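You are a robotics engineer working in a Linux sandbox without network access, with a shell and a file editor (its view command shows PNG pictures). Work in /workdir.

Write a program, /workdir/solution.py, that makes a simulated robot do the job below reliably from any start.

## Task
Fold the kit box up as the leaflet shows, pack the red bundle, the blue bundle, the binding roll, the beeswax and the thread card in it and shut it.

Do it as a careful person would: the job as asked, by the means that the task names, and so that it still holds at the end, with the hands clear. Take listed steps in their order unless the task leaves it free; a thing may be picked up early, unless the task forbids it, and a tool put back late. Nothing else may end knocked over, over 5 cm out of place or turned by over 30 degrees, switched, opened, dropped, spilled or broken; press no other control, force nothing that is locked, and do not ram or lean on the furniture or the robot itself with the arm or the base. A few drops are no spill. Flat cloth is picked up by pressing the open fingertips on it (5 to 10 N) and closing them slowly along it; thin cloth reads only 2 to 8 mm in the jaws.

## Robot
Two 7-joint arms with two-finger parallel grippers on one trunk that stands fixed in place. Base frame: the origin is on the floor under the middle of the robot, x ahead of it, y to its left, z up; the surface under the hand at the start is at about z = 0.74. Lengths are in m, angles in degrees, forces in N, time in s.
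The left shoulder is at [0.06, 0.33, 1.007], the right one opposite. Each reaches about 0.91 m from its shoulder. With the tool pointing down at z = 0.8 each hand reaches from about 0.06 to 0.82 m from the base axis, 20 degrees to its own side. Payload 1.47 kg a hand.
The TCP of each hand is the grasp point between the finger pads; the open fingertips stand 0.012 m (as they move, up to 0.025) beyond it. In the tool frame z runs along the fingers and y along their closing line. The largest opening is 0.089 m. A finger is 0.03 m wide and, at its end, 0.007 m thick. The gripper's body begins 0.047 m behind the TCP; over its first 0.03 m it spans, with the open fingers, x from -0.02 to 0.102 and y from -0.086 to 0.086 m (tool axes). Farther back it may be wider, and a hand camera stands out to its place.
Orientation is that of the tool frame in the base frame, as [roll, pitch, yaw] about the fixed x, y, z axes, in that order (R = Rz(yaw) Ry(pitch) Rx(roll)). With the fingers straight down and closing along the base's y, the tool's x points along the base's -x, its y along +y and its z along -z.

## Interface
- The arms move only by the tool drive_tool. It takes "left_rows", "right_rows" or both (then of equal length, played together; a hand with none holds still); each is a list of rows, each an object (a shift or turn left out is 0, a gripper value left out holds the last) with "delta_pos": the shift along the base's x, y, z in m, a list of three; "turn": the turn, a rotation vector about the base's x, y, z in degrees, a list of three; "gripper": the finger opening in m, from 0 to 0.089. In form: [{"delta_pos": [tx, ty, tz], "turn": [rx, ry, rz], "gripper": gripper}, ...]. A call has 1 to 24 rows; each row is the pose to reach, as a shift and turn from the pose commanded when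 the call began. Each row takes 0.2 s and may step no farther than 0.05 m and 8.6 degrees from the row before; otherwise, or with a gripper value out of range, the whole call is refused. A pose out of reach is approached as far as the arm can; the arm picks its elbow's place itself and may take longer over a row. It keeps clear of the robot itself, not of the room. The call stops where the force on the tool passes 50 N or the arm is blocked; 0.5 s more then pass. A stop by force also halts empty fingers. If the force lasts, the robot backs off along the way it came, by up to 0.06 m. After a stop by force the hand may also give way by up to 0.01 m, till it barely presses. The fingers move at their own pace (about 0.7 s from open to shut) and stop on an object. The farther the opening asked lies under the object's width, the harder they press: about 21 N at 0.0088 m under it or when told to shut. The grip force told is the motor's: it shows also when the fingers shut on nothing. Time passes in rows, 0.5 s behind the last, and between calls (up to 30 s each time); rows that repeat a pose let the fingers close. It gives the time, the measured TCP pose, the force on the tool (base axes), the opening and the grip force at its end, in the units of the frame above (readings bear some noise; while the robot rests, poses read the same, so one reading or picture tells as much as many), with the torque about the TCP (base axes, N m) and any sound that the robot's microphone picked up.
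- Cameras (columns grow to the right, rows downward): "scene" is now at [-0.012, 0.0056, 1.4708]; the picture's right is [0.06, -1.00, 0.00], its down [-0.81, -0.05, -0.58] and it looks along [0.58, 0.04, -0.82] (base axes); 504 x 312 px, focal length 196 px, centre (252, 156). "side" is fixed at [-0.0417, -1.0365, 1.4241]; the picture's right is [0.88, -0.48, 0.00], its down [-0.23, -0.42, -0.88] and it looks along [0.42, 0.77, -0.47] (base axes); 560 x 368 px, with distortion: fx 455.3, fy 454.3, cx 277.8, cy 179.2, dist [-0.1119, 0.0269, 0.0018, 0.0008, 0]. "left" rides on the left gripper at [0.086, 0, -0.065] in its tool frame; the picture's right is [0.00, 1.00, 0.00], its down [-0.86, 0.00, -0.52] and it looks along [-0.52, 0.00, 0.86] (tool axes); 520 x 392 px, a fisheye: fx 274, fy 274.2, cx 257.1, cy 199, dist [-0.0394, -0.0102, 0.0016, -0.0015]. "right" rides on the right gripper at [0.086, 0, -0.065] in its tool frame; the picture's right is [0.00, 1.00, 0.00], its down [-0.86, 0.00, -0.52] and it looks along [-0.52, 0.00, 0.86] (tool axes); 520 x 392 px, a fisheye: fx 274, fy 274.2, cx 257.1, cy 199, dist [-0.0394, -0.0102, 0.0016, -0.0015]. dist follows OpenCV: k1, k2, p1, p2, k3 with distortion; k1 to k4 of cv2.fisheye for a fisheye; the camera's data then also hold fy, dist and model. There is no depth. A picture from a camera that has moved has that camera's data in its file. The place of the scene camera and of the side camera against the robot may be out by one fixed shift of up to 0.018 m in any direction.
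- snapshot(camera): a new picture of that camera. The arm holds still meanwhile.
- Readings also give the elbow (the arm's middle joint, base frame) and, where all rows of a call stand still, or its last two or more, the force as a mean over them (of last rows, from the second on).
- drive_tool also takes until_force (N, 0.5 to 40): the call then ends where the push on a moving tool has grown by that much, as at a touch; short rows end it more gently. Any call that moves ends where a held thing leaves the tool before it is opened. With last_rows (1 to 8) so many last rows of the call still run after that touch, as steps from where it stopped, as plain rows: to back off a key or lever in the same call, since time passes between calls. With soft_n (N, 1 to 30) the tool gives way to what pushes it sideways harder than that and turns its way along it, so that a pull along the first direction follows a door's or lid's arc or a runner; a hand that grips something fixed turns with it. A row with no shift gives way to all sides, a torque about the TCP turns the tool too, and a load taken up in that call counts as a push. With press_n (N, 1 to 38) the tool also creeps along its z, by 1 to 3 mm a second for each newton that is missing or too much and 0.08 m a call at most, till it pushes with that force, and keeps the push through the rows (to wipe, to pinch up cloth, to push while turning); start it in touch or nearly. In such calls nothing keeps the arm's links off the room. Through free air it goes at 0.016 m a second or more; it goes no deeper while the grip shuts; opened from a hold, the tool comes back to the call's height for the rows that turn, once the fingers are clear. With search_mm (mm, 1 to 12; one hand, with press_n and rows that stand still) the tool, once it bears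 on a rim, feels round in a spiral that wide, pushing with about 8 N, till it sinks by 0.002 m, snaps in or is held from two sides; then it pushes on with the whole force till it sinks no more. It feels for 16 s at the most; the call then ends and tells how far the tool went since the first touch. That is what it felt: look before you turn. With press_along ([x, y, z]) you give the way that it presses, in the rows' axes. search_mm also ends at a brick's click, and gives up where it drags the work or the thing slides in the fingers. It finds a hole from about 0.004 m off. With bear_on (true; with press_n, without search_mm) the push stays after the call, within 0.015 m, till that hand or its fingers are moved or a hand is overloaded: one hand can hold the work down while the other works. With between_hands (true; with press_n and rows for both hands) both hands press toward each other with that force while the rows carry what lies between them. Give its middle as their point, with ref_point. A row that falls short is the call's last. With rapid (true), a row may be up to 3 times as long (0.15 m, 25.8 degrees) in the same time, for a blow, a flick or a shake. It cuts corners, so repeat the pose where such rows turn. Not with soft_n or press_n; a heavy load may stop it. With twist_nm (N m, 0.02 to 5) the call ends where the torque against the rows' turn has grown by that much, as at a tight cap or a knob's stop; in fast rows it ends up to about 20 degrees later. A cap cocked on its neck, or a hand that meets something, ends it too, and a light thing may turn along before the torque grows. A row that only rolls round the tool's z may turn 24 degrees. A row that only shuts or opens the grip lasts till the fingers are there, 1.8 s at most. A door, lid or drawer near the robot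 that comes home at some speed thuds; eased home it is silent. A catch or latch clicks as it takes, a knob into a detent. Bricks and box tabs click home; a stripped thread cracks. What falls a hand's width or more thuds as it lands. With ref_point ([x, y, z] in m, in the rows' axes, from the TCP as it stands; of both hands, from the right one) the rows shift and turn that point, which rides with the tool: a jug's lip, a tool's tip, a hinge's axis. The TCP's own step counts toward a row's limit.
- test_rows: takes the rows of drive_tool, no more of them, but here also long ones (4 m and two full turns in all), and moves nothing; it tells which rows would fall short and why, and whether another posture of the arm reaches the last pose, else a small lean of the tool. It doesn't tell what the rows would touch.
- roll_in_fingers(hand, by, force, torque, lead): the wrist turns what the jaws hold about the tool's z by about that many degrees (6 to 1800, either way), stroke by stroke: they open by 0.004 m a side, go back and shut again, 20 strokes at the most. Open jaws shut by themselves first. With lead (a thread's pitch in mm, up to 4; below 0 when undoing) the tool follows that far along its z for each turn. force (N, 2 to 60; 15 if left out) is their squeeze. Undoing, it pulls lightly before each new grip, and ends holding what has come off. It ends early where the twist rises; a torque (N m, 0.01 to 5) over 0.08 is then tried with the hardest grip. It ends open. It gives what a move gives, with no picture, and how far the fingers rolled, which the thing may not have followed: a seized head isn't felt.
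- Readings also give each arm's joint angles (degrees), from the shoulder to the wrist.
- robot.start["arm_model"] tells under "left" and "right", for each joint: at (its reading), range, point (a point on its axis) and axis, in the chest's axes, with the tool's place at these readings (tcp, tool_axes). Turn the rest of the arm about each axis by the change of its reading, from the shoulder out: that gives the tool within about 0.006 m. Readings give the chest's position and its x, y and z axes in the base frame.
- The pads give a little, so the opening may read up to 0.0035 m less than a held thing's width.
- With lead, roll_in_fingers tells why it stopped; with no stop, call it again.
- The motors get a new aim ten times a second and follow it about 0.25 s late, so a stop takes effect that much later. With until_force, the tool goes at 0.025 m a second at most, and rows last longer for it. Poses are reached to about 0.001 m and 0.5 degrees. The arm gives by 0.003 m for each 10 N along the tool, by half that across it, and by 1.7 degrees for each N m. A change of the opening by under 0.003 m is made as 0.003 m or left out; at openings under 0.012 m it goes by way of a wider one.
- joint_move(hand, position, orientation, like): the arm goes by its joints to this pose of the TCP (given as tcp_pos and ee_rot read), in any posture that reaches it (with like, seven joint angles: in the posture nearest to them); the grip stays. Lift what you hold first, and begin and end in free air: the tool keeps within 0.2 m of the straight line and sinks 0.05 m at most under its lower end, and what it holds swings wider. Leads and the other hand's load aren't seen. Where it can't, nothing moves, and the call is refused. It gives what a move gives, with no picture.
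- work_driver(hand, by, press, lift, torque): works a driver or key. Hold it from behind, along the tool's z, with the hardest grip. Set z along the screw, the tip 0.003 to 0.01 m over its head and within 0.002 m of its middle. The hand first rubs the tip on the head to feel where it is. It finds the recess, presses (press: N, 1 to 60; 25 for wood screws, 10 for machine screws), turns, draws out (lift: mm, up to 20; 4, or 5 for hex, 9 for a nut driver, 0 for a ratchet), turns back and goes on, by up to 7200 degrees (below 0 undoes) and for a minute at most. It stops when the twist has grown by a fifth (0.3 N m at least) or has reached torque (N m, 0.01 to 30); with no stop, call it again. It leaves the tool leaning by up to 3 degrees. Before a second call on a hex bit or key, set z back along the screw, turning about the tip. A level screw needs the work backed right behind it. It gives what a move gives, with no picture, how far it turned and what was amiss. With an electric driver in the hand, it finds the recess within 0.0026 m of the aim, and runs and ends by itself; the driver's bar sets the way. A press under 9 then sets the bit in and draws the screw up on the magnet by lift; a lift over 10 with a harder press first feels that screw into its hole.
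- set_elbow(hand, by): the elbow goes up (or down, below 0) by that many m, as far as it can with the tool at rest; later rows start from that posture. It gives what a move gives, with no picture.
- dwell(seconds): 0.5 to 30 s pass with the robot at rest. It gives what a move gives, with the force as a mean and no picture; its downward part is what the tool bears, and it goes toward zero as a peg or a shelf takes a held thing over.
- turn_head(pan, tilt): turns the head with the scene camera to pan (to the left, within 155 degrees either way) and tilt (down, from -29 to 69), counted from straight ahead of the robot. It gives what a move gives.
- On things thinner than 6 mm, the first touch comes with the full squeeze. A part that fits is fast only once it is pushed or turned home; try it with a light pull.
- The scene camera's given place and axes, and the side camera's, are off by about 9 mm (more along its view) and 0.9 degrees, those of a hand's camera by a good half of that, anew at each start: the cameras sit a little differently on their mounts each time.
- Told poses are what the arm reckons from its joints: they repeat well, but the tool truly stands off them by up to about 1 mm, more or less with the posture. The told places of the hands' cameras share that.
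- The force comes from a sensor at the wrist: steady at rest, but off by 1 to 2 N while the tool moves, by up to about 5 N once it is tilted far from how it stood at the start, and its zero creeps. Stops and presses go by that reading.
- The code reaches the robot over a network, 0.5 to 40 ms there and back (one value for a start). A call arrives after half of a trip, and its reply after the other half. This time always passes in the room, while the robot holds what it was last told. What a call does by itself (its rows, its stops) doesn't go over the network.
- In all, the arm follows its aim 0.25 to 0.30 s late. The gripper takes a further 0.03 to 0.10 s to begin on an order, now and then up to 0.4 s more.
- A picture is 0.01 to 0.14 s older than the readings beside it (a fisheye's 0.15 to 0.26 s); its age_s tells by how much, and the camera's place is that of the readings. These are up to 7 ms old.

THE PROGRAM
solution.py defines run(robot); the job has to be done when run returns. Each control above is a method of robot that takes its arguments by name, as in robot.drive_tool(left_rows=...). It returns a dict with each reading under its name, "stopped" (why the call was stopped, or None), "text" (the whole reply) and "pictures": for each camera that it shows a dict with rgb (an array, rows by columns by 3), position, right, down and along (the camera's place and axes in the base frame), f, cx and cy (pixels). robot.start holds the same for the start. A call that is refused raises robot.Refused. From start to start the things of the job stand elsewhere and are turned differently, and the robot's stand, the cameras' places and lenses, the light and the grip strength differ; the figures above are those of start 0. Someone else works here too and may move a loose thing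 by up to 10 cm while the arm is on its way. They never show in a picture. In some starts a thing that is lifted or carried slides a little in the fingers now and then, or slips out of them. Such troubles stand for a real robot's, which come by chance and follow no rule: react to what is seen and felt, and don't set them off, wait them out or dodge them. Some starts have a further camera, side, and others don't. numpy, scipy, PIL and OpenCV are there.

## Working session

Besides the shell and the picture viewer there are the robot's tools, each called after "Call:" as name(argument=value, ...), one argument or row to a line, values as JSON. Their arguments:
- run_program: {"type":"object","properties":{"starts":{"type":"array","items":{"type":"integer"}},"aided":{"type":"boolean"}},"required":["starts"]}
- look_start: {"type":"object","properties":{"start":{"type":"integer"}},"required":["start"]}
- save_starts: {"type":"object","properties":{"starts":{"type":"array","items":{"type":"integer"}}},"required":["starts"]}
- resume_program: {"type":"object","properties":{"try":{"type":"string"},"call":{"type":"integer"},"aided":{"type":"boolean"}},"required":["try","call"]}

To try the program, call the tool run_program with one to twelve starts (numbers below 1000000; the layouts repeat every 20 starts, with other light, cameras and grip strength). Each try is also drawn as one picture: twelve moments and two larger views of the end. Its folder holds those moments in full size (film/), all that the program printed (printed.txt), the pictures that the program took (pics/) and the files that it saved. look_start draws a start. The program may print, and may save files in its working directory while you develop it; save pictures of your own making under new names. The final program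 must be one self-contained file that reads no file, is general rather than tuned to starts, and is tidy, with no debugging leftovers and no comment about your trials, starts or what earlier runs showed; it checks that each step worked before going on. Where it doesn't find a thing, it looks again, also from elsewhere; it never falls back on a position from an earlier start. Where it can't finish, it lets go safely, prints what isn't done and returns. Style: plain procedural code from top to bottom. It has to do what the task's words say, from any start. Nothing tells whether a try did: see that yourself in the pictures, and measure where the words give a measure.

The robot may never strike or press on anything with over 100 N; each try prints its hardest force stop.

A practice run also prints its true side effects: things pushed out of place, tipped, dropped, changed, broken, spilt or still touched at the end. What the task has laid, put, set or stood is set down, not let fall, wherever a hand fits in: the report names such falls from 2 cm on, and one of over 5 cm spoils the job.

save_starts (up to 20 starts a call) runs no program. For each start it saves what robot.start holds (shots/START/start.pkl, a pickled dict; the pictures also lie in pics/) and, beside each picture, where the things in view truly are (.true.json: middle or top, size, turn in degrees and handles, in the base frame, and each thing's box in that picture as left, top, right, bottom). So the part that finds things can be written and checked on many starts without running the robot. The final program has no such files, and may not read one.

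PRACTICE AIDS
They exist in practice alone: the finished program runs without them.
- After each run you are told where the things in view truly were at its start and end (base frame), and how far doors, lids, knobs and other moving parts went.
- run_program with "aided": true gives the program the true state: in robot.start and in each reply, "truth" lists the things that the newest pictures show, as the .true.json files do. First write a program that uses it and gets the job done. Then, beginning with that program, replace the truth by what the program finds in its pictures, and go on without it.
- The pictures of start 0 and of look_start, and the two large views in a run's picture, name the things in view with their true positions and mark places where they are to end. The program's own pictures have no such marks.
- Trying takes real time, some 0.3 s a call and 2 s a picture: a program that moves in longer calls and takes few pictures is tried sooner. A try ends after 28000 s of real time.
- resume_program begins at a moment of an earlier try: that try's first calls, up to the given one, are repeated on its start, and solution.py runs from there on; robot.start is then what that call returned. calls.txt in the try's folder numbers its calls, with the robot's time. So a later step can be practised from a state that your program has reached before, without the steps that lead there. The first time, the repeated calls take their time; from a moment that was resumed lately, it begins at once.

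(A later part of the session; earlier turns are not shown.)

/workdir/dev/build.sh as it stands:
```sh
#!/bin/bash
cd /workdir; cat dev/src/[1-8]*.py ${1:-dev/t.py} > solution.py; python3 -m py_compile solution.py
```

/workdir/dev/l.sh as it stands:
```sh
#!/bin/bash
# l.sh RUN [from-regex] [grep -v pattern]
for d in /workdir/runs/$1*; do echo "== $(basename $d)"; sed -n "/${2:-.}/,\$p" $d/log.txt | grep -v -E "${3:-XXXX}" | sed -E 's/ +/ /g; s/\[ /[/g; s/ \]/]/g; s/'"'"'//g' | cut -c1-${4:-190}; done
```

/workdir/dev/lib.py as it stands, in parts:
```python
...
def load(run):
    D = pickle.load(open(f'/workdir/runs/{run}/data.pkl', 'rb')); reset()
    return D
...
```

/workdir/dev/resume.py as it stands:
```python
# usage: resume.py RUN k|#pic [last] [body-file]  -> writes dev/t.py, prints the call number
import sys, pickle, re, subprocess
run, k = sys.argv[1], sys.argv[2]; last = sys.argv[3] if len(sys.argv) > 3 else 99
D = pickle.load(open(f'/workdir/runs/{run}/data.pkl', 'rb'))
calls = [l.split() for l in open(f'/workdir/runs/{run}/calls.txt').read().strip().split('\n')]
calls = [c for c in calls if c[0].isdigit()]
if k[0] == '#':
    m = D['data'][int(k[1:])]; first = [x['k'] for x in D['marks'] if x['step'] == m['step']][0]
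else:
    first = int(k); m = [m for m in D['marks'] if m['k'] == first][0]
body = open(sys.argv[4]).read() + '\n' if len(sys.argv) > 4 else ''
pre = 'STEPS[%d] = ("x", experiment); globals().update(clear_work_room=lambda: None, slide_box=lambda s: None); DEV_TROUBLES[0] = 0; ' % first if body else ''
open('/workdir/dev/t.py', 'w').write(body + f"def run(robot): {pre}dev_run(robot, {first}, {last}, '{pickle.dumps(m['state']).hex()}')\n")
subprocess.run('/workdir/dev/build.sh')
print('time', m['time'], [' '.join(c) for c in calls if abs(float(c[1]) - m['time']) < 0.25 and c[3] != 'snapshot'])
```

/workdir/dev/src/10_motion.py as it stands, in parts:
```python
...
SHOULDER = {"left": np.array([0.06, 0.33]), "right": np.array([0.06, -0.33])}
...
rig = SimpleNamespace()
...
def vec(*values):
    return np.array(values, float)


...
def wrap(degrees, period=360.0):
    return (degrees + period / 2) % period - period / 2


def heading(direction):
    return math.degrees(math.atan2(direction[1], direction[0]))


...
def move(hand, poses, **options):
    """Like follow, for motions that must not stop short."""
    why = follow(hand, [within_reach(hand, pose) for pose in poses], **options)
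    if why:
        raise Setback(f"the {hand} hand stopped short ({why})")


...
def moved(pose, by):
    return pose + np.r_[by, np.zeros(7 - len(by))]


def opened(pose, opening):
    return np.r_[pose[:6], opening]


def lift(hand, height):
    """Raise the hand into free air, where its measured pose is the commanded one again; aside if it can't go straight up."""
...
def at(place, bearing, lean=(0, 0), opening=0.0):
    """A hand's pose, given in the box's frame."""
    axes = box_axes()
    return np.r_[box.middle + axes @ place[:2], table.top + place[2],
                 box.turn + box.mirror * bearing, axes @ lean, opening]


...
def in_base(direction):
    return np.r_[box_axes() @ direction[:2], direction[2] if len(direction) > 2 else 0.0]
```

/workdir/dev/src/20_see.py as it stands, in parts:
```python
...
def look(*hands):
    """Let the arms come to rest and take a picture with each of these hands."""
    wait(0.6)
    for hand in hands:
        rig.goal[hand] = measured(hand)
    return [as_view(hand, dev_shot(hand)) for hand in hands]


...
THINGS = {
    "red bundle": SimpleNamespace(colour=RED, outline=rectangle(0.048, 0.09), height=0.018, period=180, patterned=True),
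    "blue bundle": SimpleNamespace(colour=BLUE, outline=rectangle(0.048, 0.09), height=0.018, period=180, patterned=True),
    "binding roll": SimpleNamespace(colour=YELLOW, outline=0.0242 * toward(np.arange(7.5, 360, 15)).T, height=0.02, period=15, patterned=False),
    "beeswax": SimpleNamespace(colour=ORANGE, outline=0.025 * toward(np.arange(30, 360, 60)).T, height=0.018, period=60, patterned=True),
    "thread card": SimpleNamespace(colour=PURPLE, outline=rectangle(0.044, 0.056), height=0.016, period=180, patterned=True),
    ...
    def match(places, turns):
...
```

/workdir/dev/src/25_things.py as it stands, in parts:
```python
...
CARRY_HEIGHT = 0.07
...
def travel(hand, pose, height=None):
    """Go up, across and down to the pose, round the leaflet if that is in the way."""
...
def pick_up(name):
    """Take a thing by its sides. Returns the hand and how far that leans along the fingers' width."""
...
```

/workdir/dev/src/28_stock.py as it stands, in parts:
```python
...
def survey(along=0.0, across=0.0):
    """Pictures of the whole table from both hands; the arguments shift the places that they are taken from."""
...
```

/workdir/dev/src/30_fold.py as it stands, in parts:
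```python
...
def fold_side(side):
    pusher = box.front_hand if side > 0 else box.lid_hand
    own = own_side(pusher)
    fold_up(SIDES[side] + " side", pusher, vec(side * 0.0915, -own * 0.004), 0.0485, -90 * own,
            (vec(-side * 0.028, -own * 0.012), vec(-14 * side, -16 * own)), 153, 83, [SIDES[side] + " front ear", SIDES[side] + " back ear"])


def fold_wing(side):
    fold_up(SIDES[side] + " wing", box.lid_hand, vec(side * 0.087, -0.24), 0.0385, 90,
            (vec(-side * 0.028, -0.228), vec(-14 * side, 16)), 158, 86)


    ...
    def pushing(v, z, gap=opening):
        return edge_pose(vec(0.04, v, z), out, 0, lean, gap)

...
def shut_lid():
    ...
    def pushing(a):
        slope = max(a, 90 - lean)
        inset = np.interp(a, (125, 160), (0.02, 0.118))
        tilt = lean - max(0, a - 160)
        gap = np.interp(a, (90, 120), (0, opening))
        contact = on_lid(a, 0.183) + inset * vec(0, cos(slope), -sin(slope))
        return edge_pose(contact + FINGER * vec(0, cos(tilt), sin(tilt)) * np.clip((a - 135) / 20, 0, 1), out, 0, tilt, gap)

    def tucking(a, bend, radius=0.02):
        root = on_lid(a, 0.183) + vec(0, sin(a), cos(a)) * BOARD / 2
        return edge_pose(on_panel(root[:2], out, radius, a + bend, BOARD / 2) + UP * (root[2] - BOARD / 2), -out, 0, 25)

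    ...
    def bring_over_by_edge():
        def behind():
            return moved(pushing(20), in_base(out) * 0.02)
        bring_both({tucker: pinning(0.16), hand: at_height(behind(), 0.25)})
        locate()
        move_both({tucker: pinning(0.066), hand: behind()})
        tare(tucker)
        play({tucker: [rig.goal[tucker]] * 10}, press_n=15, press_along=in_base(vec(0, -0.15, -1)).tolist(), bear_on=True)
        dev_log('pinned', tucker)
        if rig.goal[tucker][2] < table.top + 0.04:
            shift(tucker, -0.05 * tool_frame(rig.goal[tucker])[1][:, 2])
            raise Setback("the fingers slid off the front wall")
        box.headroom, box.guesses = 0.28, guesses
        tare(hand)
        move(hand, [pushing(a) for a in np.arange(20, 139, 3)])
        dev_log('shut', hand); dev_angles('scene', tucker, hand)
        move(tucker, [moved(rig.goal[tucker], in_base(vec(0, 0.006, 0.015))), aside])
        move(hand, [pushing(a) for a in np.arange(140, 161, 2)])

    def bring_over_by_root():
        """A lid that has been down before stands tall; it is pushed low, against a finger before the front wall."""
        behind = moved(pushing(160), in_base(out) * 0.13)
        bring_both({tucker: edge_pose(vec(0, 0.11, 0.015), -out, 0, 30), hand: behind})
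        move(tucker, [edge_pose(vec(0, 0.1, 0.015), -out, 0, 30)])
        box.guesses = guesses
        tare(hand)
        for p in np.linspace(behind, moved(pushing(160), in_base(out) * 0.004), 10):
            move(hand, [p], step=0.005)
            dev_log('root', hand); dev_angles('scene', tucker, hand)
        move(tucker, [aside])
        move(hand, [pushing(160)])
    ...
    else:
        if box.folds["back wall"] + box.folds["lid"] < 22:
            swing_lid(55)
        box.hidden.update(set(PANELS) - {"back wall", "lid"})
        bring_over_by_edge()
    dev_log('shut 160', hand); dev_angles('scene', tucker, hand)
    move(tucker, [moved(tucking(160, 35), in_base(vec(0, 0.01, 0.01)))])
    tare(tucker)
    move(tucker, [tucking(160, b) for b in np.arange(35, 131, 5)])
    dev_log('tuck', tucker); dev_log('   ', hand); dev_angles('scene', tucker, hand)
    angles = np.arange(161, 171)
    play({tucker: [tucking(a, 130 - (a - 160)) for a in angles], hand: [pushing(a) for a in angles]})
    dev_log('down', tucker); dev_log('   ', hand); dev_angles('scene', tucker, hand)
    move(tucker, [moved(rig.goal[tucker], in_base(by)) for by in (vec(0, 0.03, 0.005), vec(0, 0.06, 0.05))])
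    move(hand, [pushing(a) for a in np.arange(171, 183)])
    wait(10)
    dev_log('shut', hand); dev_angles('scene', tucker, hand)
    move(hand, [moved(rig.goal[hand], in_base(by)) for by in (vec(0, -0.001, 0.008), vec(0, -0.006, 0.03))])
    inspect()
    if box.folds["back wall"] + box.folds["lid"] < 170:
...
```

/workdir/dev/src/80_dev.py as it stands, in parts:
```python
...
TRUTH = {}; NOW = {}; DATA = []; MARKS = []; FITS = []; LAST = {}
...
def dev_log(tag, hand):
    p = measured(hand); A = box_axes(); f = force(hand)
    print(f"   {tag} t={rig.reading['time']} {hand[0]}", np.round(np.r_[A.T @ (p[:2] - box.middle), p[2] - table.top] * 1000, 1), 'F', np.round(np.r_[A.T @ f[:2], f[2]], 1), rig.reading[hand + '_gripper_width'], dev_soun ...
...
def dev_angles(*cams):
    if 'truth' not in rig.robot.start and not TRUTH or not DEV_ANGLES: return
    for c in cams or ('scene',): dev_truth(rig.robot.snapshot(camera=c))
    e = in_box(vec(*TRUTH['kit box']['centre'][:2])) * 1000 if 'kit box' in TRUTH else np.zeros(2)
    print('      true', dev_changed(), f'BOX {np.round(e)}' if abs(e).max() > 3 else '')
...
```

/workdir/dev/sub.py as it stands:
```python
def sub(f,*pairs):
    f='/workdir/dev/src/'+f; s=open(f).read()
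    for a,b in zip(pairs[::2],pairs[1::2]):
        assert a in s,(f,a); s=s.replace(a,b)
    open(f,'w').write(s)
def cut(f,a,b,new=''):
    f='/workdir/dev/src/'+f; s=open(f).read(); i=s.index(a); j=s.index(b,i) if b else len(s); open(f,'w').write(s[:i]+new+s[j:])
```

```bash
cd /workdir && ls runs/055_start94/pics | tail -30 | grep png | tr '\n' ' '; python3 -c "
from PIL import Image
import glob
fs=sorted(glob.glob('runs/055_start94/pics/*.png'))[-22:]
print(fs)
"
```

```text
766_right.png 773_scene.png 774_left.png 777_scene.png 778_left.png 782_scene.png 783_left.png 785_scene.png 786_left.png 790_scene.png 791_left.png 800_left.png 801_right.png 804_left.png 805_right.png ['runs/055_start94/pics/765_left.png', 'runs/055_start94/pics/766_right.png', 'runs/055_start94/pics/773_scene.png', 'runs/055_start94/pics/774_left.png', 'runs/055_start94/pics/777_scene.png', 'runs/055_start94/pics/778_left.png', 'runs/055_start94/pics/782_scene.png', 'runs/055_start94/pics/783_left.png', 'runs/055_start94/pics/785_scene.png', 'runs/055_start94/pics/786_left.png', 'runs/055_start94/pics/790_scene.png', 'runs/055_start94/pics/791_left.png', 'runs/055_start94/pics/800_left.png', 'runs/055_start94/pics/801_right.png', 'runs/055_start94/pics/804_left.png', 'runs/055_start94/pics/805_right.png']
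```

```bash
cd /workdir && python3 -c "
from PIL import Image
import glob
d='runs/056_start94/pics/'
fs=['873_scene','874_left','875_right','879_scene','880_left','881_right','883_scene','884_left','885_right']
W,H=520,392
im=Image.new('RGB',(W*3,H*3))
for i,f in enumerate(fs):
    im.paste(Image.open(d+f+'.png').convert('RGB').resize((W,H)),((i%3)*W,(i//3)*H))
im.save('pics/v.png')
"
```

```text
(no output)
```

View /workdir/pics/v.png

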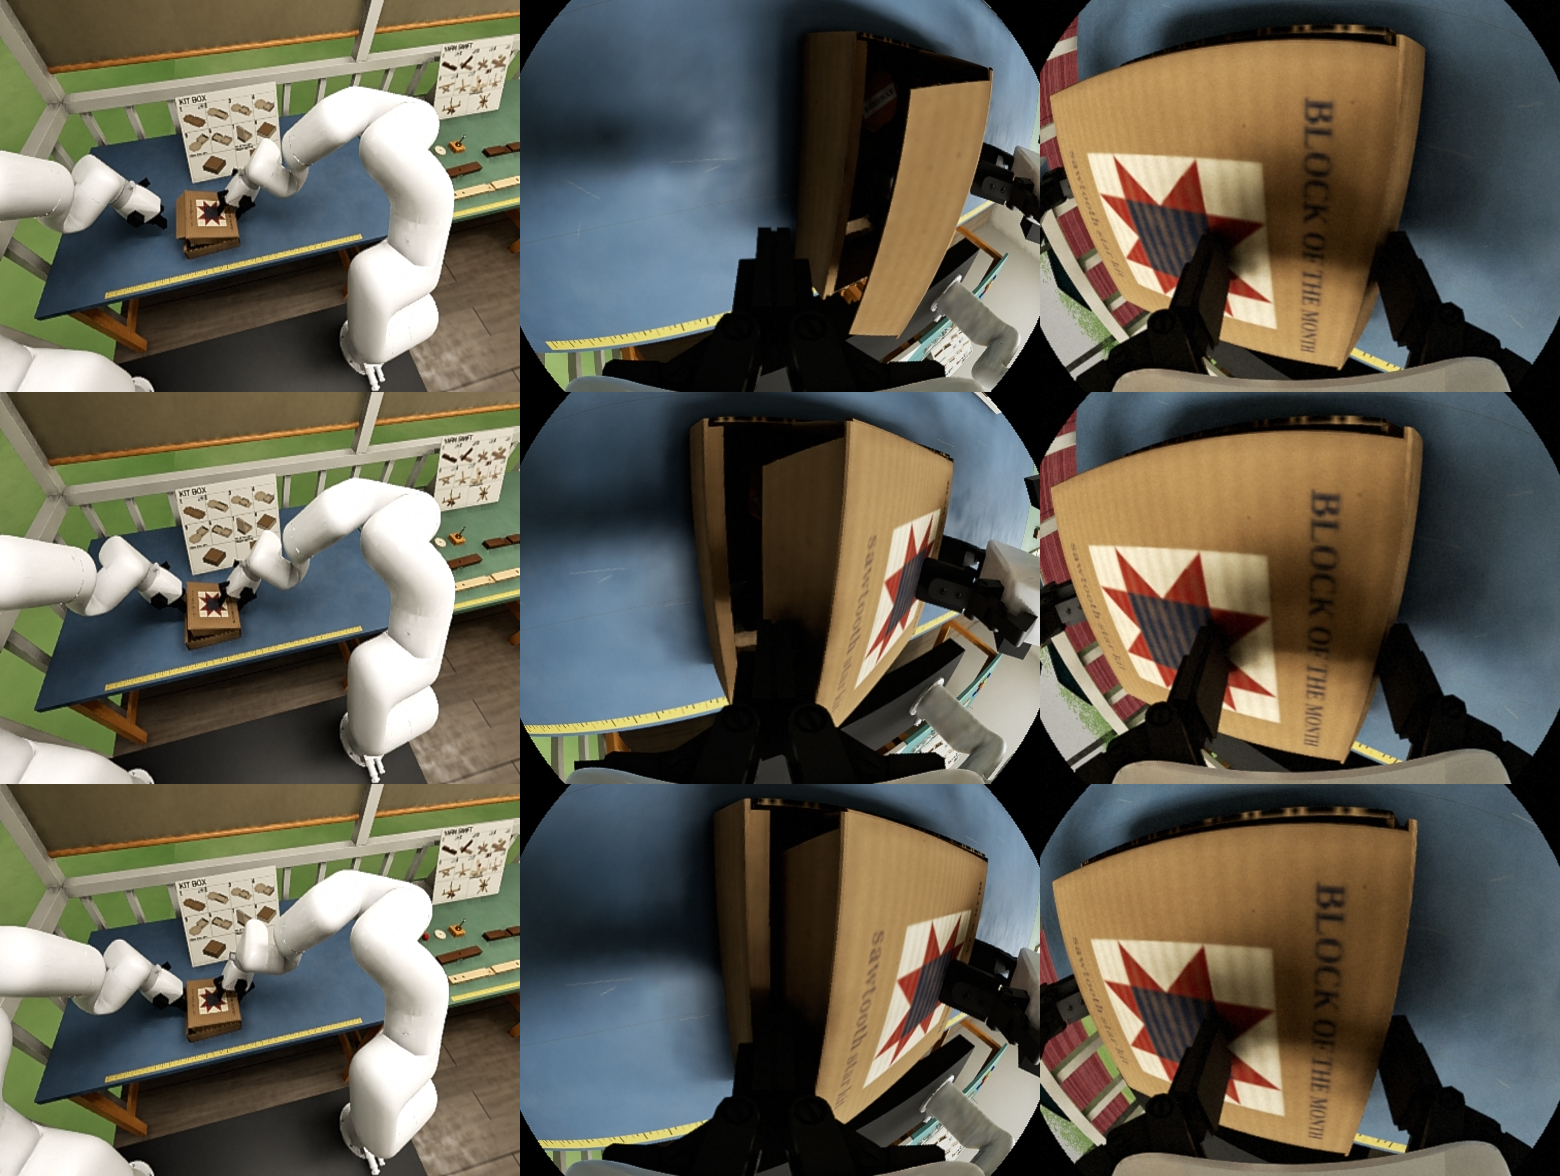

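```bash
cd /workdir && cp dev/src/30_fold.py /tmp/30_keep.py && python3 - <<'E'
exec(open('dev/sub.py').read())
sub('30_fold.py', """        move(hand, [pushing(a) for a in np.arange(140, 161, 2)])
""", """        for a0 in range(140, 161, 4):
            move(hand, [pushing(a0 - 2), pushing(a0)])
            dev_log(f'a{a0}', hand); dev_angles('scene', hand)
""")
E
python3 dev/resume.py 053_start94 15 15; cp /tmp/30_keep.py dev/src/30_fold.py; head -5 runs/055_start94/calls.txt
```

```text
time 1013.1 ['665 1013.1 s dwell']
1 3.0 s drive_tool
2 4.1 s dwell
3 4.1 s snapshot
4 4.1 s snapshot
5 6.0 s joint_move
```

```bash
cd /workdir && grep -n " 1074.8" runs/055_start94/calls.txt; python3 - <<'E'
import pickle
D=pickle.load(open('/workdir/runs/053_start94/data.pkl','rb'))
for i,d in enumerate(D['data']):
    if 1050<d['time']<1100: print(i,d['time'],d['hand'],d['state']['box']['folds']['back wall'])
E
```

```text
701:701 1074.8 s dwell
105 1062.1 left -1.7283085693208
106 1062.1 right -1.7283085693208
107 1065.2 left -1.7283085693208
108 1065.2 right -1.7283085693208
109 1073.7 left 14.905748833756142
110 1073.7 right 14.905748833756142
```

```bash
cd /workdir && python3 - <<'E'
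import pickle
D=pickle.load(open('/workdir/runs/053_start94/data.pkl','rb'))
for i,d in enumerate(D['data']):
    if 1000<d['time']: print(i,d['time'],d['hand'],round(d['state']['box']['folds']['back wall'],1),d['state']['box']['middle'])
E
sed -n '695,712p' runs/053_start94/calls.txt; dev/l.sh 053_start94 "15 shutting" | head -20
```

```text
102 1013.1 right -1.7 [0.49577572 0.08818649]
103 1020.8 left -1.7 [0.49577572 0.08818649]
104 1020.8 right -1.7 [0.49577572 0.08818649]
105 1062.1 left -1.7 [0.49488227 0.08892361]
106 1062.1 right -1.7 [0.49488227 0.08892361]
107 1065.2 left -1.7 [0.49488227 0.08892361]
108 1065.2 right -1.7 [0.49488227 0.08892361]
109 1073.7 left 14.9 [0.49652451 0.08789245]
110 1073.7 right 14.9 [0.49652451 0.08789245]
111 1133.7 left 14.9 [0.4929824  0.08818147]
112 1133.7 right 14.9 [0.4929824  0.08818147]
113 1136.8 left 14.9 [0.4929824  0.08818147]
114 1136.8 right 14.9 [0.4929824  0.08818147]
115 1150.2 left 48.4 [0.49518524 0.08500121]
116 1150.2 right 48.4 [0.49518524 0.08500121]
117 1153.3 left 48.4 [0.49518524 0.08500121]
118 1153.3 right 48.4 [0.49518524 0.08500121]
119 1162.6 left 44.9 [0.494238   0.08495827]
120 1162.6 right 44.9 [0.494238   0.08495827]
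121 1196.1 left 44.9 [0.49294243 0.08406787]
122 1196.1 right 44.9 [0.49294243 0.08406787]
123 1199.1 left 44.9 [0.49294243 0.08406787]
124 1199.1 right 44.9 [0.49294243 0.08406787]
125 1206.8 left 44.9 [0.49977812 0.09880138]
126 1206.8 right 44.9 [0.49977812 0.09880138]
127 1209.9 left 44.9 [0.49977812 0.09880138]
128 1209.9 right 44.9 [0.49977812 0.09880138]
129 1225.6 left 90.0 [0.508 0.116]
130 1225.6 right 90.0 [0.508 0.116]
131 1228.6 left 90.0 [0.508 0.116]
132 1228.6 right 90.0 [0.508 0.116]
133 1237.6 left 44.2 [0.49512657 0.09843063]
134 1237.6 right 44.2 [0.49512657 0.09843063]
135 1240.7 left 44.2 [0.49512657 0.09843063]
136 1240.7 right 44.2 [0.49512657 0.09843063]
137 1249.5 left 47.9 [0.49589976 0.0983225 ]
138 1249.5 right 47.9 [0.49589976 0.0983225 ]
695 1064.1 s drive_tool
696 1065.2 s dwell
697 1065.2 s snapshot
698 1065.3 s snapshot
699 1071.2 s drive_tool
700 1072.6 s drive_tool
701 1073.7 s dwell
702 1073.7 s snapshot
703 1073.7 s snapshot
704 1075.5 s drive_tool
705 1076.5 s dwell
706 1079.1 s drive_tool
707 1080.1 s dwell
708 1085.4 s drive_tool
709 1089.9 s drive_tool
710 1089.9 s snapshot
711 1089.9 s snapshot
712 1091.1 s drive_tool
== 053_start94
15 shutting the lid t=1013.1 real=1644
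 fit#104 246/10 0.73px at [0.495 0.089] 1.9 err [3.9 1.9] -1.1 {lid: 1.1}
 grip t=1030.9 r [0.2 -329.1 20.2] F [0.2 -2.6 2.2] 0.0027 
 raise t=1046.5 r [-1.9 -86.9 243.6] F [-1.4 -0.9 1.6] 0.0031 
 true {flap: 29.5, back wall: 67.1} 
 lowered t=1049.5 r [-0.1 -223.6 201.3] F [-0.6 -1.9 1.1] 0.0031 
 true {lid: 24.1, flap: 64.6} 
 fit#108 910/10 0.75px at [0.497 0.088] 1.5 err [4.5 1.9] -1.5 fw=91(89) bw=15(17) l=13(11) f=57(58) fs=93(89) fw=90(88) {lid: 10.8, flap: 57.9, back wall: 17.2}
 fit#110 458/3 0.77px at [0.493 0.088] 2.2 err [1. 2.2] -0.8 
 pinned t=1079.1 l [0.9 92.9 49.7] F [-3.9 1.2 11.5] 0.0 
 shut t=1089.9 r [0.5 -35.9 115.8] F [-0.4 -0.8 1.] 0.0697 
 true {lid: 47.1, wall top: 85.2} 
 shut 160 t=1094.4 r [1.4 -62.2 55.8] F [-0.3 0.9 5.1] 0.0717 
 true {lid: 74.1, back wall: 87.4} 
 tuck t=1100.3 l [-0.6 83.6 82.2] F [-0.2 5.1 0.9] 0.0 
 t=1100.3 r [1.7 -65. 55.4] F [0.1 -1.8 5.1] 0.0721 
 true {lid: 76.3, flap: 87.2, back wall: 85.5} 
 down t=1102.9 l [1.2 90.6 55.5] F [-1.2 6. 7.2] 0.0 
 t=1102.9 r [2.2 -64. 53.2] F [-2.2 -2.2 9.4] 0.0724 
```

```bash
cd /workdir && python3 - <<'E'
exec(open('dev/sub.py').read())
sub('30_fold.py', """        move(hand, [pushing(a) for a in np.arange(140, 161, 2)])
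""", """        for a0 in range(140, 161, 4):
            move(hand, [pushing(a0 - 2), pushing(a0)])
            dev_log(f'a{a0}', hand); dev_angles('scene', hand)
""")
E
python3 dev/resume.py 053_start94 '#109' 15; cp /tmp/30_keep.py dev/src/30_fold.py
```

```text
time 1073.7 ['701 1073.7 s dwell']
```

Call:
resume_program(
  try="053_start94",
  call=701,
  aided=true,
)

```text
start 94: the program ran to its end; ended at 1145 s after 67 calls; force stops 0; side effects: none; picture: runs/057_start94/film.png
truly, at the start (base frame, m): kit box middle [0.542, -0.059, 0.741], turned 167.0 degrees; red bundle middle [0.523, 0.254, 0.749], turned -155.0 degrees; kit box inside top [0.542, -0.061, 0.743], turned 167.0 degrees; blue bundle middle [0.716, 0.241, 0.749], turned 159.0 degrees; binding roll middle [0.537, -0.489, 0.75], turned 179.0 degrees; beeswax middle [0.689, -0.311, 0.749], turned 17.0 degrees; thread card middle [0.771, -0.338, 0.748], turned -76.0 degrees; kit box lid flap middle [0.465, -0.398, 0.741], turned to 0.0 degrees (shut 90.0, open 0.0); kit box lid middle [0.49, -0.289, 0.741], turned to 0.0 degrees (shut 90.0, open 0.0); kit box right front ear middle [0.456, 0.086, 0.741], turned to -0.0 degrees (shut 90.0, open 0.0); kit box right lid wing middle [0.386, -0.269, 0.741], turned to 0.0 degrees (shut 90.0, open 0.0); kit box left lid wing middle [0.592, -0.316, 0.741], turned to 0.0 degrees (shut 90.0, open 0.0); kit box wall top middle [0.575, 0.086, 0.741], turned to -0.0 degrees (shut 90.0, open 0.0); kit box front wall middle [0.569, 0.059, 0.741], turned to -0.0 degrees (shut 90.0, open 0.0); kit box inner wall middle [0.581, 0.112, 0.741], turned to 0.0 degrees (shut 90.0, open 0.0); kit box right side middle [0.429,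 -0.033, 0.741], turned to 0.0 degrees (shut 90.0, open 0.0)
truly, at the end (base frame, m): kit box middle [0.494, 0.082, 0.741], turned -178.0 degrees; red bundle middle [0.543, 0.042, 0.752], turned 91.0 degrees; kit box inside top [0.494, 0.08, 0.743], turned -178.0 degrees; blue bundle middle [0.467, 0.075, 0.752], turned -179.0 degrees; binding roll middle [0.459, 0.019, 0.753], turned -76.0 degrees; beeswax middle [0.543, 0.13, 0.752], turned -58.0 degrees; thread card middle [0.459, 0.134, 0.751], turned 2.0 degrees; kit box lid middle [0.494, 0.075, 0.788], turned to 93.7 degrees (shut 90.0, open 0.0); kit box wall top middle [0.49, 0.175, 0.79], turned to 85.2 degrees (shut 90.0, open 0.0); kit box left lid wing middle [0.581, 0.081, 0.769], turned to 88.3 degrees (shut 90.0, open 0.0); kit box left side middle [0.585, 0.086, 0.766], turned to 89.4 degrees (shut 90.0, open 0.0); kit box lid flap middle [0.49, 0.167, 0.766], turned to 86.0 degrees (shut 90.0, open 0.0); kit box inner wall middle [0.49, 0.171, 0.766], turned to 93.9 degrees (shut 90.0, open 0.0); kit box front wall middle [0.49, 0.179, 0.766], turned to 89.4 degrees (shut 90.0, open 0.0); kit box left back ear middle [0.562, -0.009, 0.766], turned to 89.5 degrees (shut 90.0, open 0.0); kit box back wall middle [0.498, -0.016, 0.766], turned to 87.5 degrees (shut 90.0, open 0.0)
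truly, parts that move: kit box lid flap turns from 90 (shut) to 0 (open) degrees: 0 at the start, 0 to 99.2 on the way, 86 at the end; kit box lid turns from 90 (shut) to 0 (open) degrees: 0 at the start, 0 to 93.7 on the way, 93.7 at the end; kit box right front ear turns from 90 (shut) to 0 (open) degrees: -0 at the start, -0 to -0 on the way, -0 at the end; kit box right lid wing turns from 90 (shut) to 0 (open) degrees: 0 at the start, 0 to 97 on the way, 96.1 at the end; kit box left lid wing turns from 90 (shut) to 0 (open) degrees: 0 at the start, 0 to 88.4 on the way, 88.3 at the end; kit box wall top turns from 90 (shut) to 0 (open) degrees: -0 at the start, -0 to 85.3 on the way, 85.2 at the end; kit box front wall turns from 90 (shut) to 0 (open) degrees: -0 at the start, -0 to 90.5 on the way, 89.4 at the end; kit box inner wall turns from 90 (shut) to 0 (open) degrees: 0 at the start, 0 to 93.9 on the way, 93.9 at the end
```

```bash
cd /workdir && dev/l.sh 057 | cut -c1-150; python3 -c "
from PIL import Image
import glob
fs=sorted(glob.glob('runs/057_start94/pics/*right.png'))[-12:-3]
W,H=520,392
im=Image.new('RGB',(W*3,H*3))
for i,f in enumerate(fs):
    im.paste(Image.open(f).convert('RGB').resize((W,H)),((i%3)*W,(i//3)*H))
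im.save('pics/v.png'); print(fs)
"
```

```text
== 057_start94
15 shutting the lid t=1074.8 real=0
 fit#1 459/2 0.97px at [0.493 0.09] 2.3 err [0.6 2.9] -0.7 {wall top: 85.3, flap: 57.7, inner wall: 93.8, front wall: 89.4, far front ear: 89.6, far s
 pinned t=1085.0 l [0.9 93. 49.1] F [-4. 1.4 11.7] 0.0 
 shut t=1095.1 r [0.1 -36.9 115.3] F [-0.3 -0.1 1.2] 0.07 
 true {front wall: 90.5, lid: 47.1, back wall: 90.5, far back ear: 90.0} BOX [0. -4.]
 a140 t=1098.0 r [0.4 -37.7 105.3] F [0.1 0. 1.3] 0.07 
 true {front wall: 89.4, lid: 50.4} BOX [0. -4.]
 a144 t=1099.0 r [0. -40.4 93.4] F [0.2 0. 2.7] 0.0697 
 true {lid: 54.2} BOX [0. -4.]
 a148 t=1099.9 r [0.3 -44.2 82.1] F [-0.4 -0.5 3.2] 0.0707 
 true {lid: 58.5} BOX [0. -4.]
 a152 t=1100.9 r [0.6 -48.7 72.5] F [0.1 0.2 3.1] 0.0711 
 true {lid: 62.6, near back ear: 90.0} BOX [0. -4.]
 a156 t=1101.9 r [0.3 -55.1 63.] F [0.3 0.4 3.8] 0.0717 
 true {lid: 66.7} BOX [0. -4.]
 a160 t=1103.4 r [0.8 -63.5 54.9] F [-0.1 1. 4.6] 0.0717 
 true {lid: 76.8, back wall: 85.6} BOX [0. -4.]
 shut 160 t=1103.4 r [0.8 -63.5 54.9] F [-0.1 1. 4.6] 0.0717 
 true BOX [0. -4.]
 tuck t=1109.9 l [-0.2 79.1 81.2] F [1. 6.9 0.8] 0.0 
 t=1109.9 r [1.1 -66.3 55.4] F [-1.8 -3.6 6.6] 0.0721 
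 true {flap: 99.2} BOX [0. -7.]
 down t=1113.0 l [-0.2 85. 51.6] F [-0.6 3.9 2.] 0.0 
 t=1113.0 r [1.4 -65.7 49.5] F [-0.7 -2.1 4.8] 0.0721 
 true {flap: 90.7, lid: 84.7} BOX [1. -8.]
 shut t=1127.7 r [1.4 -65.3 43.5] F [-0.4 -1. 5.] 0.0711 
 true {lid: 93.7, back wall: 87.5} BOX [1. -8.]
 fit#5 1097/9 0.92px at [0.499 0.082] 1.9 err [4.9 0.3] -0.1 bw=89(88) l=90(94) {flap: 86.0}
end 1145.3 real=149
['runs/057_start94/pics/780_right.png', 'runs/057_start94/pics/783_right.png', 'runs/057_start94/pics/786_right.png', 'runs/057_start94/pics/789_right.png', 'runs/057_start94/pics/792_right.png', 'runs/057_start94/pics/795_right.png', 'runs/057_start94/pics/798_right.png', 'runs/057_start94/pics/804_right.png', 'runs/057_start94/pics/808_right.png']
```

View /workdir/pics/v.png

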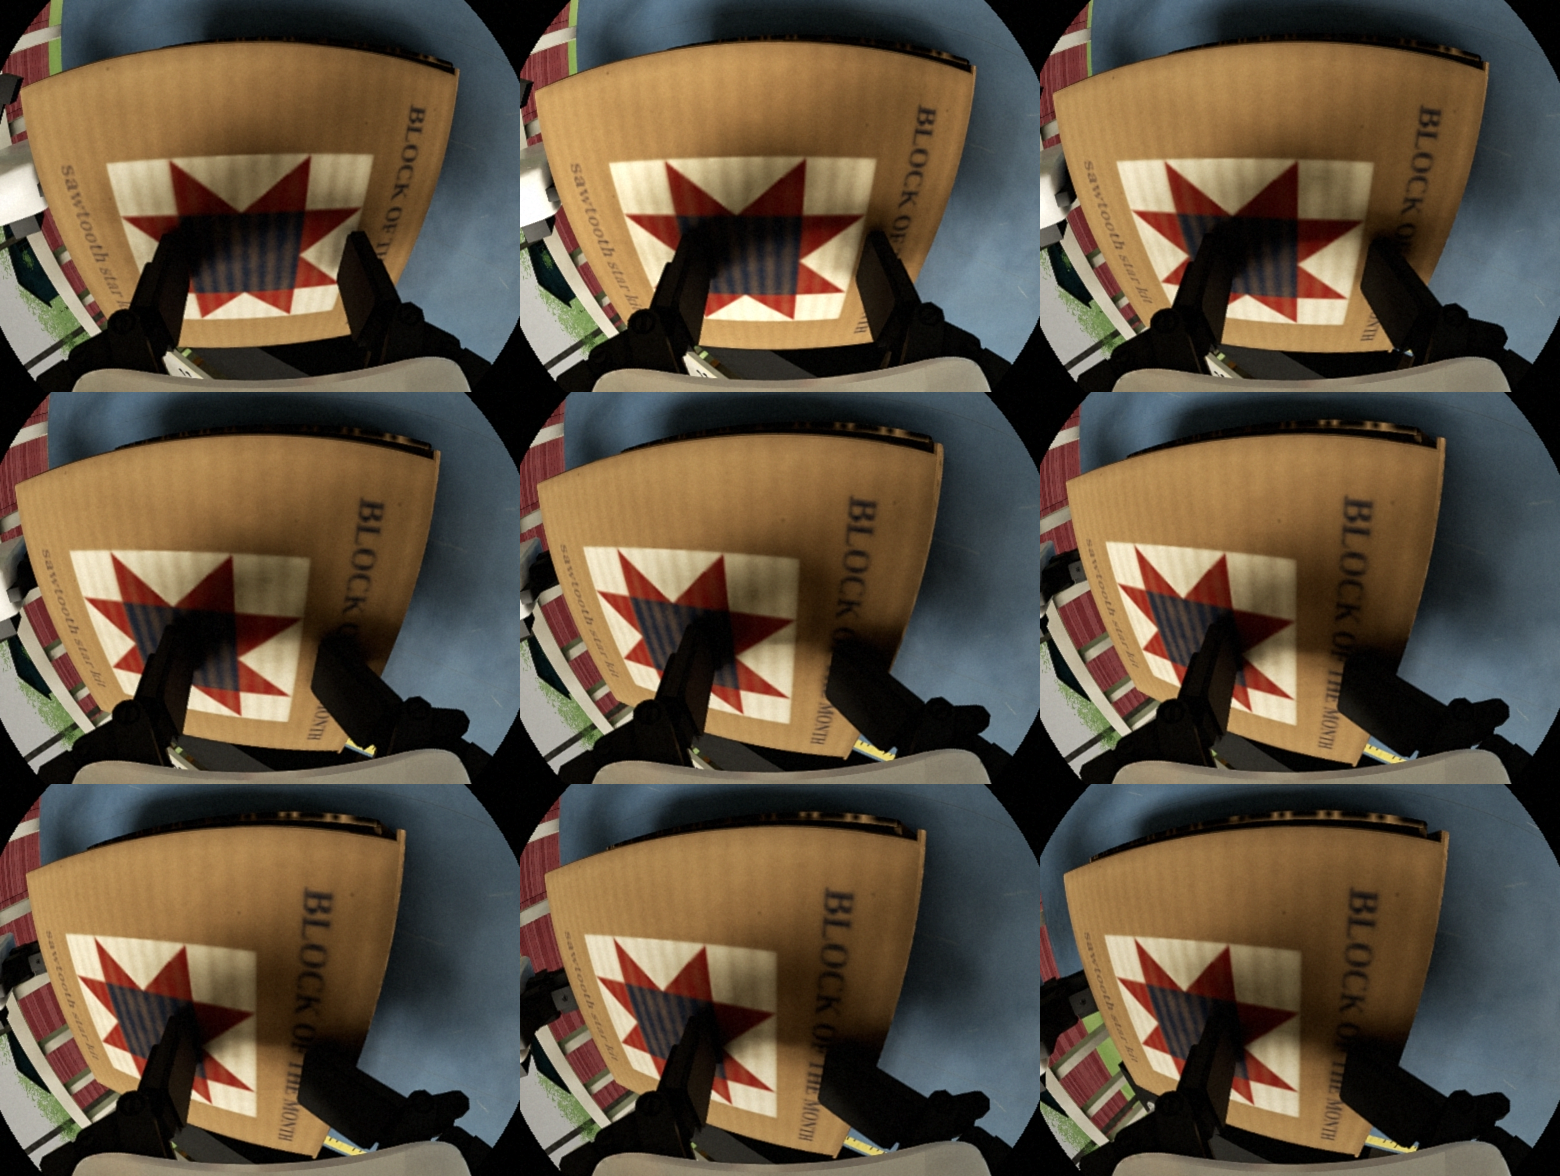

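```bash
cd /workdir && python3 - <<'E'
exec(open('dev/sub.py').read())
sub('30_fold.py', "inset = np.interp(a, (125, 160), (0.02, 0.118))", "inset = np.interp(a, (108, 137), (0.02, 0.118))",
"gap = np.interp(a, (90, 120), (0, opening))", "gap = np.interp(a, (85, 115), (0, opening))",
"""        for p in np.linspace(behind, moved(pushing(160), in_base(out) * 0.004), 10):
            move(hand, [p], step=0.005)
            dev_log('root', hand); dev_angles('scene', tucker, hand)
""", """        move(hand, [moved(pushing(160), in_base(out) * 0.004)], step=0.005)
        dev_log('root', hand); dev_angles('scene', tucker, hand)
""")
E
python3 dev/resume.py 053_start94 '#109' 15
```

```text
time 1073.7 ['701 1073.7 s dwell']
```

Call:
resume_program(
  try="053_start94",
  call=701,
  aided=true,
)

```text
start 94: the program ran to its end; ended at 1141 s after 50 calls; force stops 0; side effects: none; picture: runs/058_start94/film.png
truly, at the start (base frame, m): kit box middle [0.542, -0.059, 0.741], turned 167.0 degrees; red bundle middle [0.523, 0.254, 0.749], turned -155.0 degrees; kit box inside top [0.542, -0.061, 0.743], turned 167.0 degrees; blue bundle middle [0.716, 0.241, 0.749], turned 159.0 degrees; binding roll middle [0.537, -0.489, 0.75], turned 179.0 degrees; beeswax middle [0.689, -0.311, 0.749], turned 17.0 degrees; thread card middle [0.771, -0.338, 0.748], turned -76.0 degrees; kit box lid flap middle [0.465, -0.398, 0.741], turned to 0.0 degrees (shut 90.0, open 0.0); kit box lid middle [0.49, -0.289, 0.741], turned to 0.0 degrees (shut 90.0, open 0.0); kit box right front ear middle [0.456, 0.086, 0.741], turned to -0.0 degrees (shut 90.0, open 0.0); kit box right lid wing middle [0.386, -0.269, 0.741], turned to 0.0 degrees (shut 90.0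, open 0.0); kit box left lid wing middle [0.592, -0.316, 0.741], turned to 0.0 degrees (shut 90.0, open 0.0); kit box wall top middle [0.575, 0.086, 0.741], turned to -0.0 degrees (shut 90.0, open 0.0); kit box front wall middle [0.569, 0.059, 0.741], turned to -0.0 degrees (shut 90.0, open 0.0); kit box inner wall middle [0.581, 0.112, 0.741], turned to 0.0 degrees (shut 90.0, open 0.0); kit box right side middle [0.429, -0.033, 0.741], turned to 0.0 degrees (shut 90.0, open 0.0)
truly, at the end (base frame, m): kit box middle [0.493, 0.092, 0.741], turned -177.0 degrees; red bundle middle [0.542, 0.052, 0.752], turned 92.0 degrees; kit box inside top [0.493, 0.091, 0.743], turned -177.0 degrees; blue bundle middle [0.466, 0.085, 0.752], turned -179.0 degrees; binding roll middle [0.459, 0.028, 0.753], turned -75.0 degrees; beeswax middle [0.542, 0.141, 0.752], turned -58.0 degrees; thread card middle [0.458, 0.145, 0.751], turned 2.0 degrees; kit box lid middle [0.493, 0.085, 0.787], turned to 93.9 degrees (shut 90.0, open 0.0); kit box wall top middle [0.489, 0.186, 0.79], turned to 85.2 degrees (shut 90.0, open 0.0); kit box left lid wing middle [0.581, 0.092, 0.768], turned to 88.4 degrees (shut 90.0, open 0.0); kit box left side middle [0.585, 0.097, 0.766], turned to 89.5 degrees (shut 90.0, open 0.0); kit box left back ear middle [0.562, 0.002, 0.766], turned to 89.5 degrees (shut 90.0, open 0.0); kit box lid flap middle [0.489, 0.177, 0.765], turned to 85.8 degrees (shut 90.0, open 0.0); kit box inner wall middle [0.489, 0.182, 0.766], turned to 94.0 degrees (shut 90.0, open 0.0); kit box back wall middle [0.498, -0.005, 0.766], turned to 87.5 degrees (shut 90.0, open 0.0); kit box front wall middle [0.489, 0.189, 0.766], turned to 89.4 degrees (shut 90.0, open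 0.0)
truly, parts that move: kit box lid flap turns from 90 (shut) to 0 (open) degrees: 0 at the start, 0 to 120.9 on the way, 85.8 at the end; kit box lid turns from 90 (shut) to 0 (open) degrees: 0 at the start, 0 to 93.9 on the way, 93.9 at the end; kit box right front ear turns from 90 (shut) to 0 (open) degrees: -0 at the start, -0 to -0 on the way, -0 at the end; kit box right lid wing turns from 90 (shut) to 0 (open) degrees: 0 at the start, 0 to 97 on the way, 96.1 at the end; kit box left lid wing turns from 90 (shut) to 0 (open) degrees: 0 at the start, 0 to 88.4 on the way, 88.4 at the end; kit box wall top turns from 90 (shut) to 0 (open) degrees: -0 at the start, -0 to 85.3 on the way, 85.2 at the end; kit box front wall turns from 90 (shut) to 0 (open) degrees: -0 at the start, -0 to 90.5 on the way, 89.4 at the end; kit box inner wall turns from 90 (shut) to 0 (open) degrees: 0 at the start, 0 to 94 on the way, 94 at the end
```

```bash
cd /workdir && dev/l.sh 058 | cut -c1-150; python3 -c "
from PIL import Image
import glob
fs=sorted(glob.glob('runs/058_start94/pics/*right.png'))[-7:-3]+sorted(glob.glob('runs/058_start94/pics/*left.png'))[-5:-3]
W,H=400,300
im=Image.new('RGB',(W*3,H*2))
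for i,f in enumerate(fs):
    im.paste(Image.open(f).convert('RGB').resize((W,H)),((i%3)*W,(i//3)*H))
im.save('pics/v.png')
"
```

```text
== 058_start94
15 shutting the lid t=1074.8 real=0
 fit#1 459/2 0.97px at [0.493 0.09] 2.3 err [0.6 2.9] -0.7 {wall top: 85.3, flap: 57.7, inner wall: 93.8, front wall: 89.4, far front ear: 89.6, far s
 pinned t=1085.0 l [1.7 93.5 48.4] F [-2.5 1.6 11.3] 0.0 
 shut t=1095.7 r [0.1 -84.1 71.9] F [0.3 -0.3 2.6] 0.07 
 true {front wall: 90.5, lid: 47.3, back wall: 90.5, far back ear: 90.0, near back ear: 90.0} BOX [0. -4.]
 shut 160 t=1099.6 r [0.3 -64.4 53.9] F [-0.5 -0.3 2.2] 0.07 
 true {front wall: 89.4, lid: 67.1} BOX [1. 4.]
 tuck t=1106.9 l [-0.8 79.4 81.9] F [0.9 6.4 2.3] 0.0 
 t=1106.9 r [1.1 -67.9 52.6] F [-0.4 -5.5 0.4] 0.0707 
 true {flap: 120.9, lid: 75.0, back wall: 85.3} 
 down t=1109.5 l [-1.7 85.5 52.1] F [-0.9 3.4 4.9] 0.0 
 t=1109.5 r [1. -66.1 48.4] F [-0. -3.6 0.5] 0.0704 
 true {flap: 116.2, lid: 82.8, back wall: 86.4} 
 shut t=1124.1 r [0.5 -65.1 41.4] F [-0.1 0.4 1.6] 0.07 
 true {lid: 93.9, back wall: 87.5} 
 fit#5 1061/11 0.79px at [0.498 0.093] 2.1 err [5.5 1.3] -0.9 bw=88(88) l=90(94) {flap: 85.8}
end 1141.1 real=132
```

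View /workdir/pics/v.png

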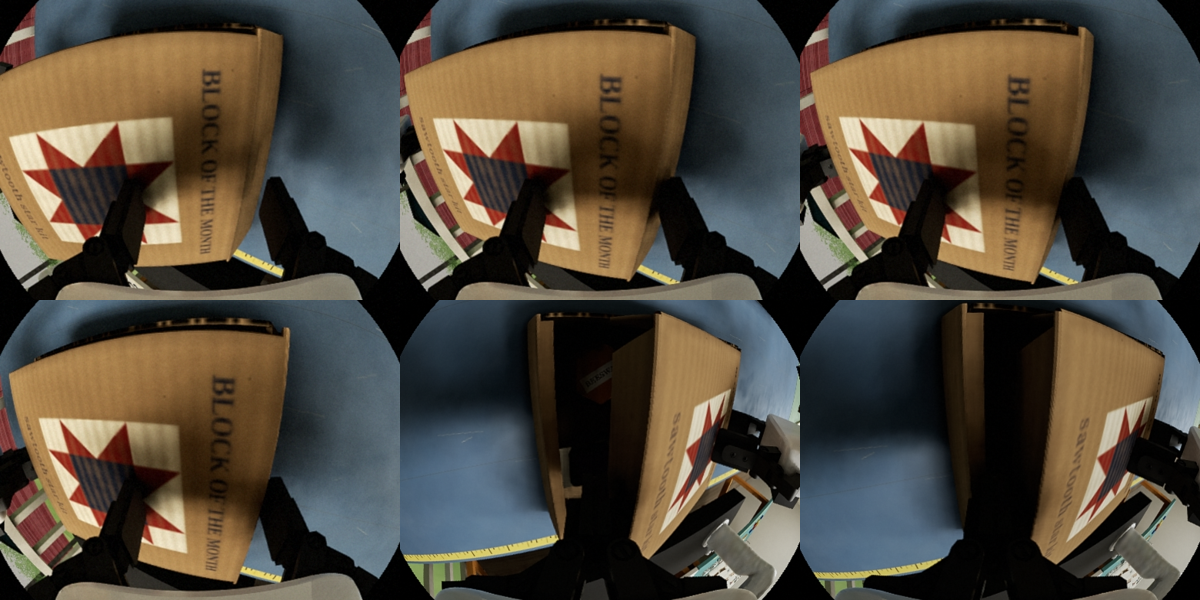

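```bash
cd /workdir && python3 - <<'E'
import glob,re
for d in sorted(glob.glob('runs/053_*')):
    out=[];step=None
    for l in open(d+'/log.txt'):
        m=re.match(r'(\d+) ',l)
        if m: step=int(m[1])
        if 'fit#' in l:
            key={1:'fs',2:'ns',6:'fw',7:'nw',8:'f'}.get(step)
            if key:
                v=re.findall(r' '+key+r'=(-?\d+)\((-?\d+)\)',l)
                if v: out.append(f"{key}{v[-1][0] if step!=6 else v[-1][0]}/{v[-1][1]}")
    print(d[-7:],' '.join(out))
E
```

```text
start80 fs84/83 fw88/89 fw88/89 fw87/89 fw88/86 nw42/0 f57/60
start81 fs84/83 ns31/26 fw87/89 fw87/89 fw87/86 f54/60
start83 fs84/83 fw87/89 fw88/89 fw87/89 fw89/87 f58/61
start84 fs85/83 fw89/89 fw89/89 fw89/89 fw89/89 fw89/89 fw90/89 fw90/87 f58/59
start86 fs85/83 fw89/89 fw89/89 fw88/87 f60/60
start87 fs83/83 fw86/89 fw87/86 f57/61
start90 fs85/83 fw88/86 f59/60
start91 fs85/83 fw88/89 fw87/89 fw88/89 fw88/87 f59/61
start93 fs83/82 fs88/87 fw87/89 fw87/89 fw87/89 fw87/89 fw87/89 fw88/89 fw87/86 f58/60
start94 fs83/83 fs88/88 fw91/88 f56/61
start95 fs80/83 fs91/93 fw90/89 fw89/89 fw89/89 fw87/86 f61/60
start96 fs87/83 fw87/89 fw89/89 fw88/89 fw91/88 f58/61
```

```bash
cd /workdir && python3 - <<'E'
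exec(open('dev/sub.py').read())
sub('30_fold.py', "np.arange(35, 131, 5)", "np.arange(35, 126, 5)", "tucking(a, 130 - (a - 160))", "tucking(a, 125 - (a - 160))",
 "153, 83, [", "153, 76, [", "158, 86)", "158, 83)")
E
cat > dev/x.py <<'E'
def experiment():
    spots = {"red bundle": (0.085, -0.04, 0), "blue bundle": (0.02, 0.105, 0), "binding roll": (-0.10, 0.03, 90), "beeswax": (-0.06, -0.085, 90), "thread card": (0.08, -0.23, 0)}
    for name, (u, v, closing) in spots.items():
        hand, pitch = pick_up(name)
        poses = [at(vec(u, v, CARRY_HEIGHT), closing + turn, opening=rig.goal[hand][6]) for turn in (-90, 90)]
        pose = min(poses, key=lambda pose: abs(wrap(pose[3] - heading(pose[:2] - SHOULDER[hand]))))
        travel(hand, pose, CARRY_HEIGHT)
        rig.holding = None
        move(hand, [opened(rig.goal[hand], 0.07)] * 4)
        lift(hand, 0.15); look(hand)
        THINGS[name].place = None
        print(name, TRUTH.get(name))
    survey()
E
python3 dev/resume.py 053_start80 10 10 dev/x.py; grep -h "slip" runs/0[45]*/log.txt | sort | uniq -c | sort -rn | head -20
```

```text
time 1147.3 ['769 1147.3 s dwell']
      3 the near side: the finger slipped off the near side
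      1 the far side: the blue bundle slipped out of the fingers
      1 the far side: the beeswax slipped out of the fingers
      1 packing the blue bundle: the blue bundle slipped out of the fingers
      1 packing the binding roll: the binding roll slipped out of the fingers
      1 packing the beeswax: the beeswax slipped out of the fingers
      1    slip t=962.9 l [ 24.5 194.  119.8] F [ 0.3 -0.  -0.1] 0.0381 heard: thud
      1    slip t=900.3 r [  85.9 -213.4  229.5] F [ 0.1 -0.4  0.1] 0.0331 heard: thud
      1    slip t=890.3 r [  77.2 -447.4  231.5] F [-0.2  0.1  0.1] 0.0377 heard: thud
      1    slip t=52.4 l [ 163.2 -441.7   34.7] F [-0.1  0.1 -0.4] 0.038 heard: thud
```

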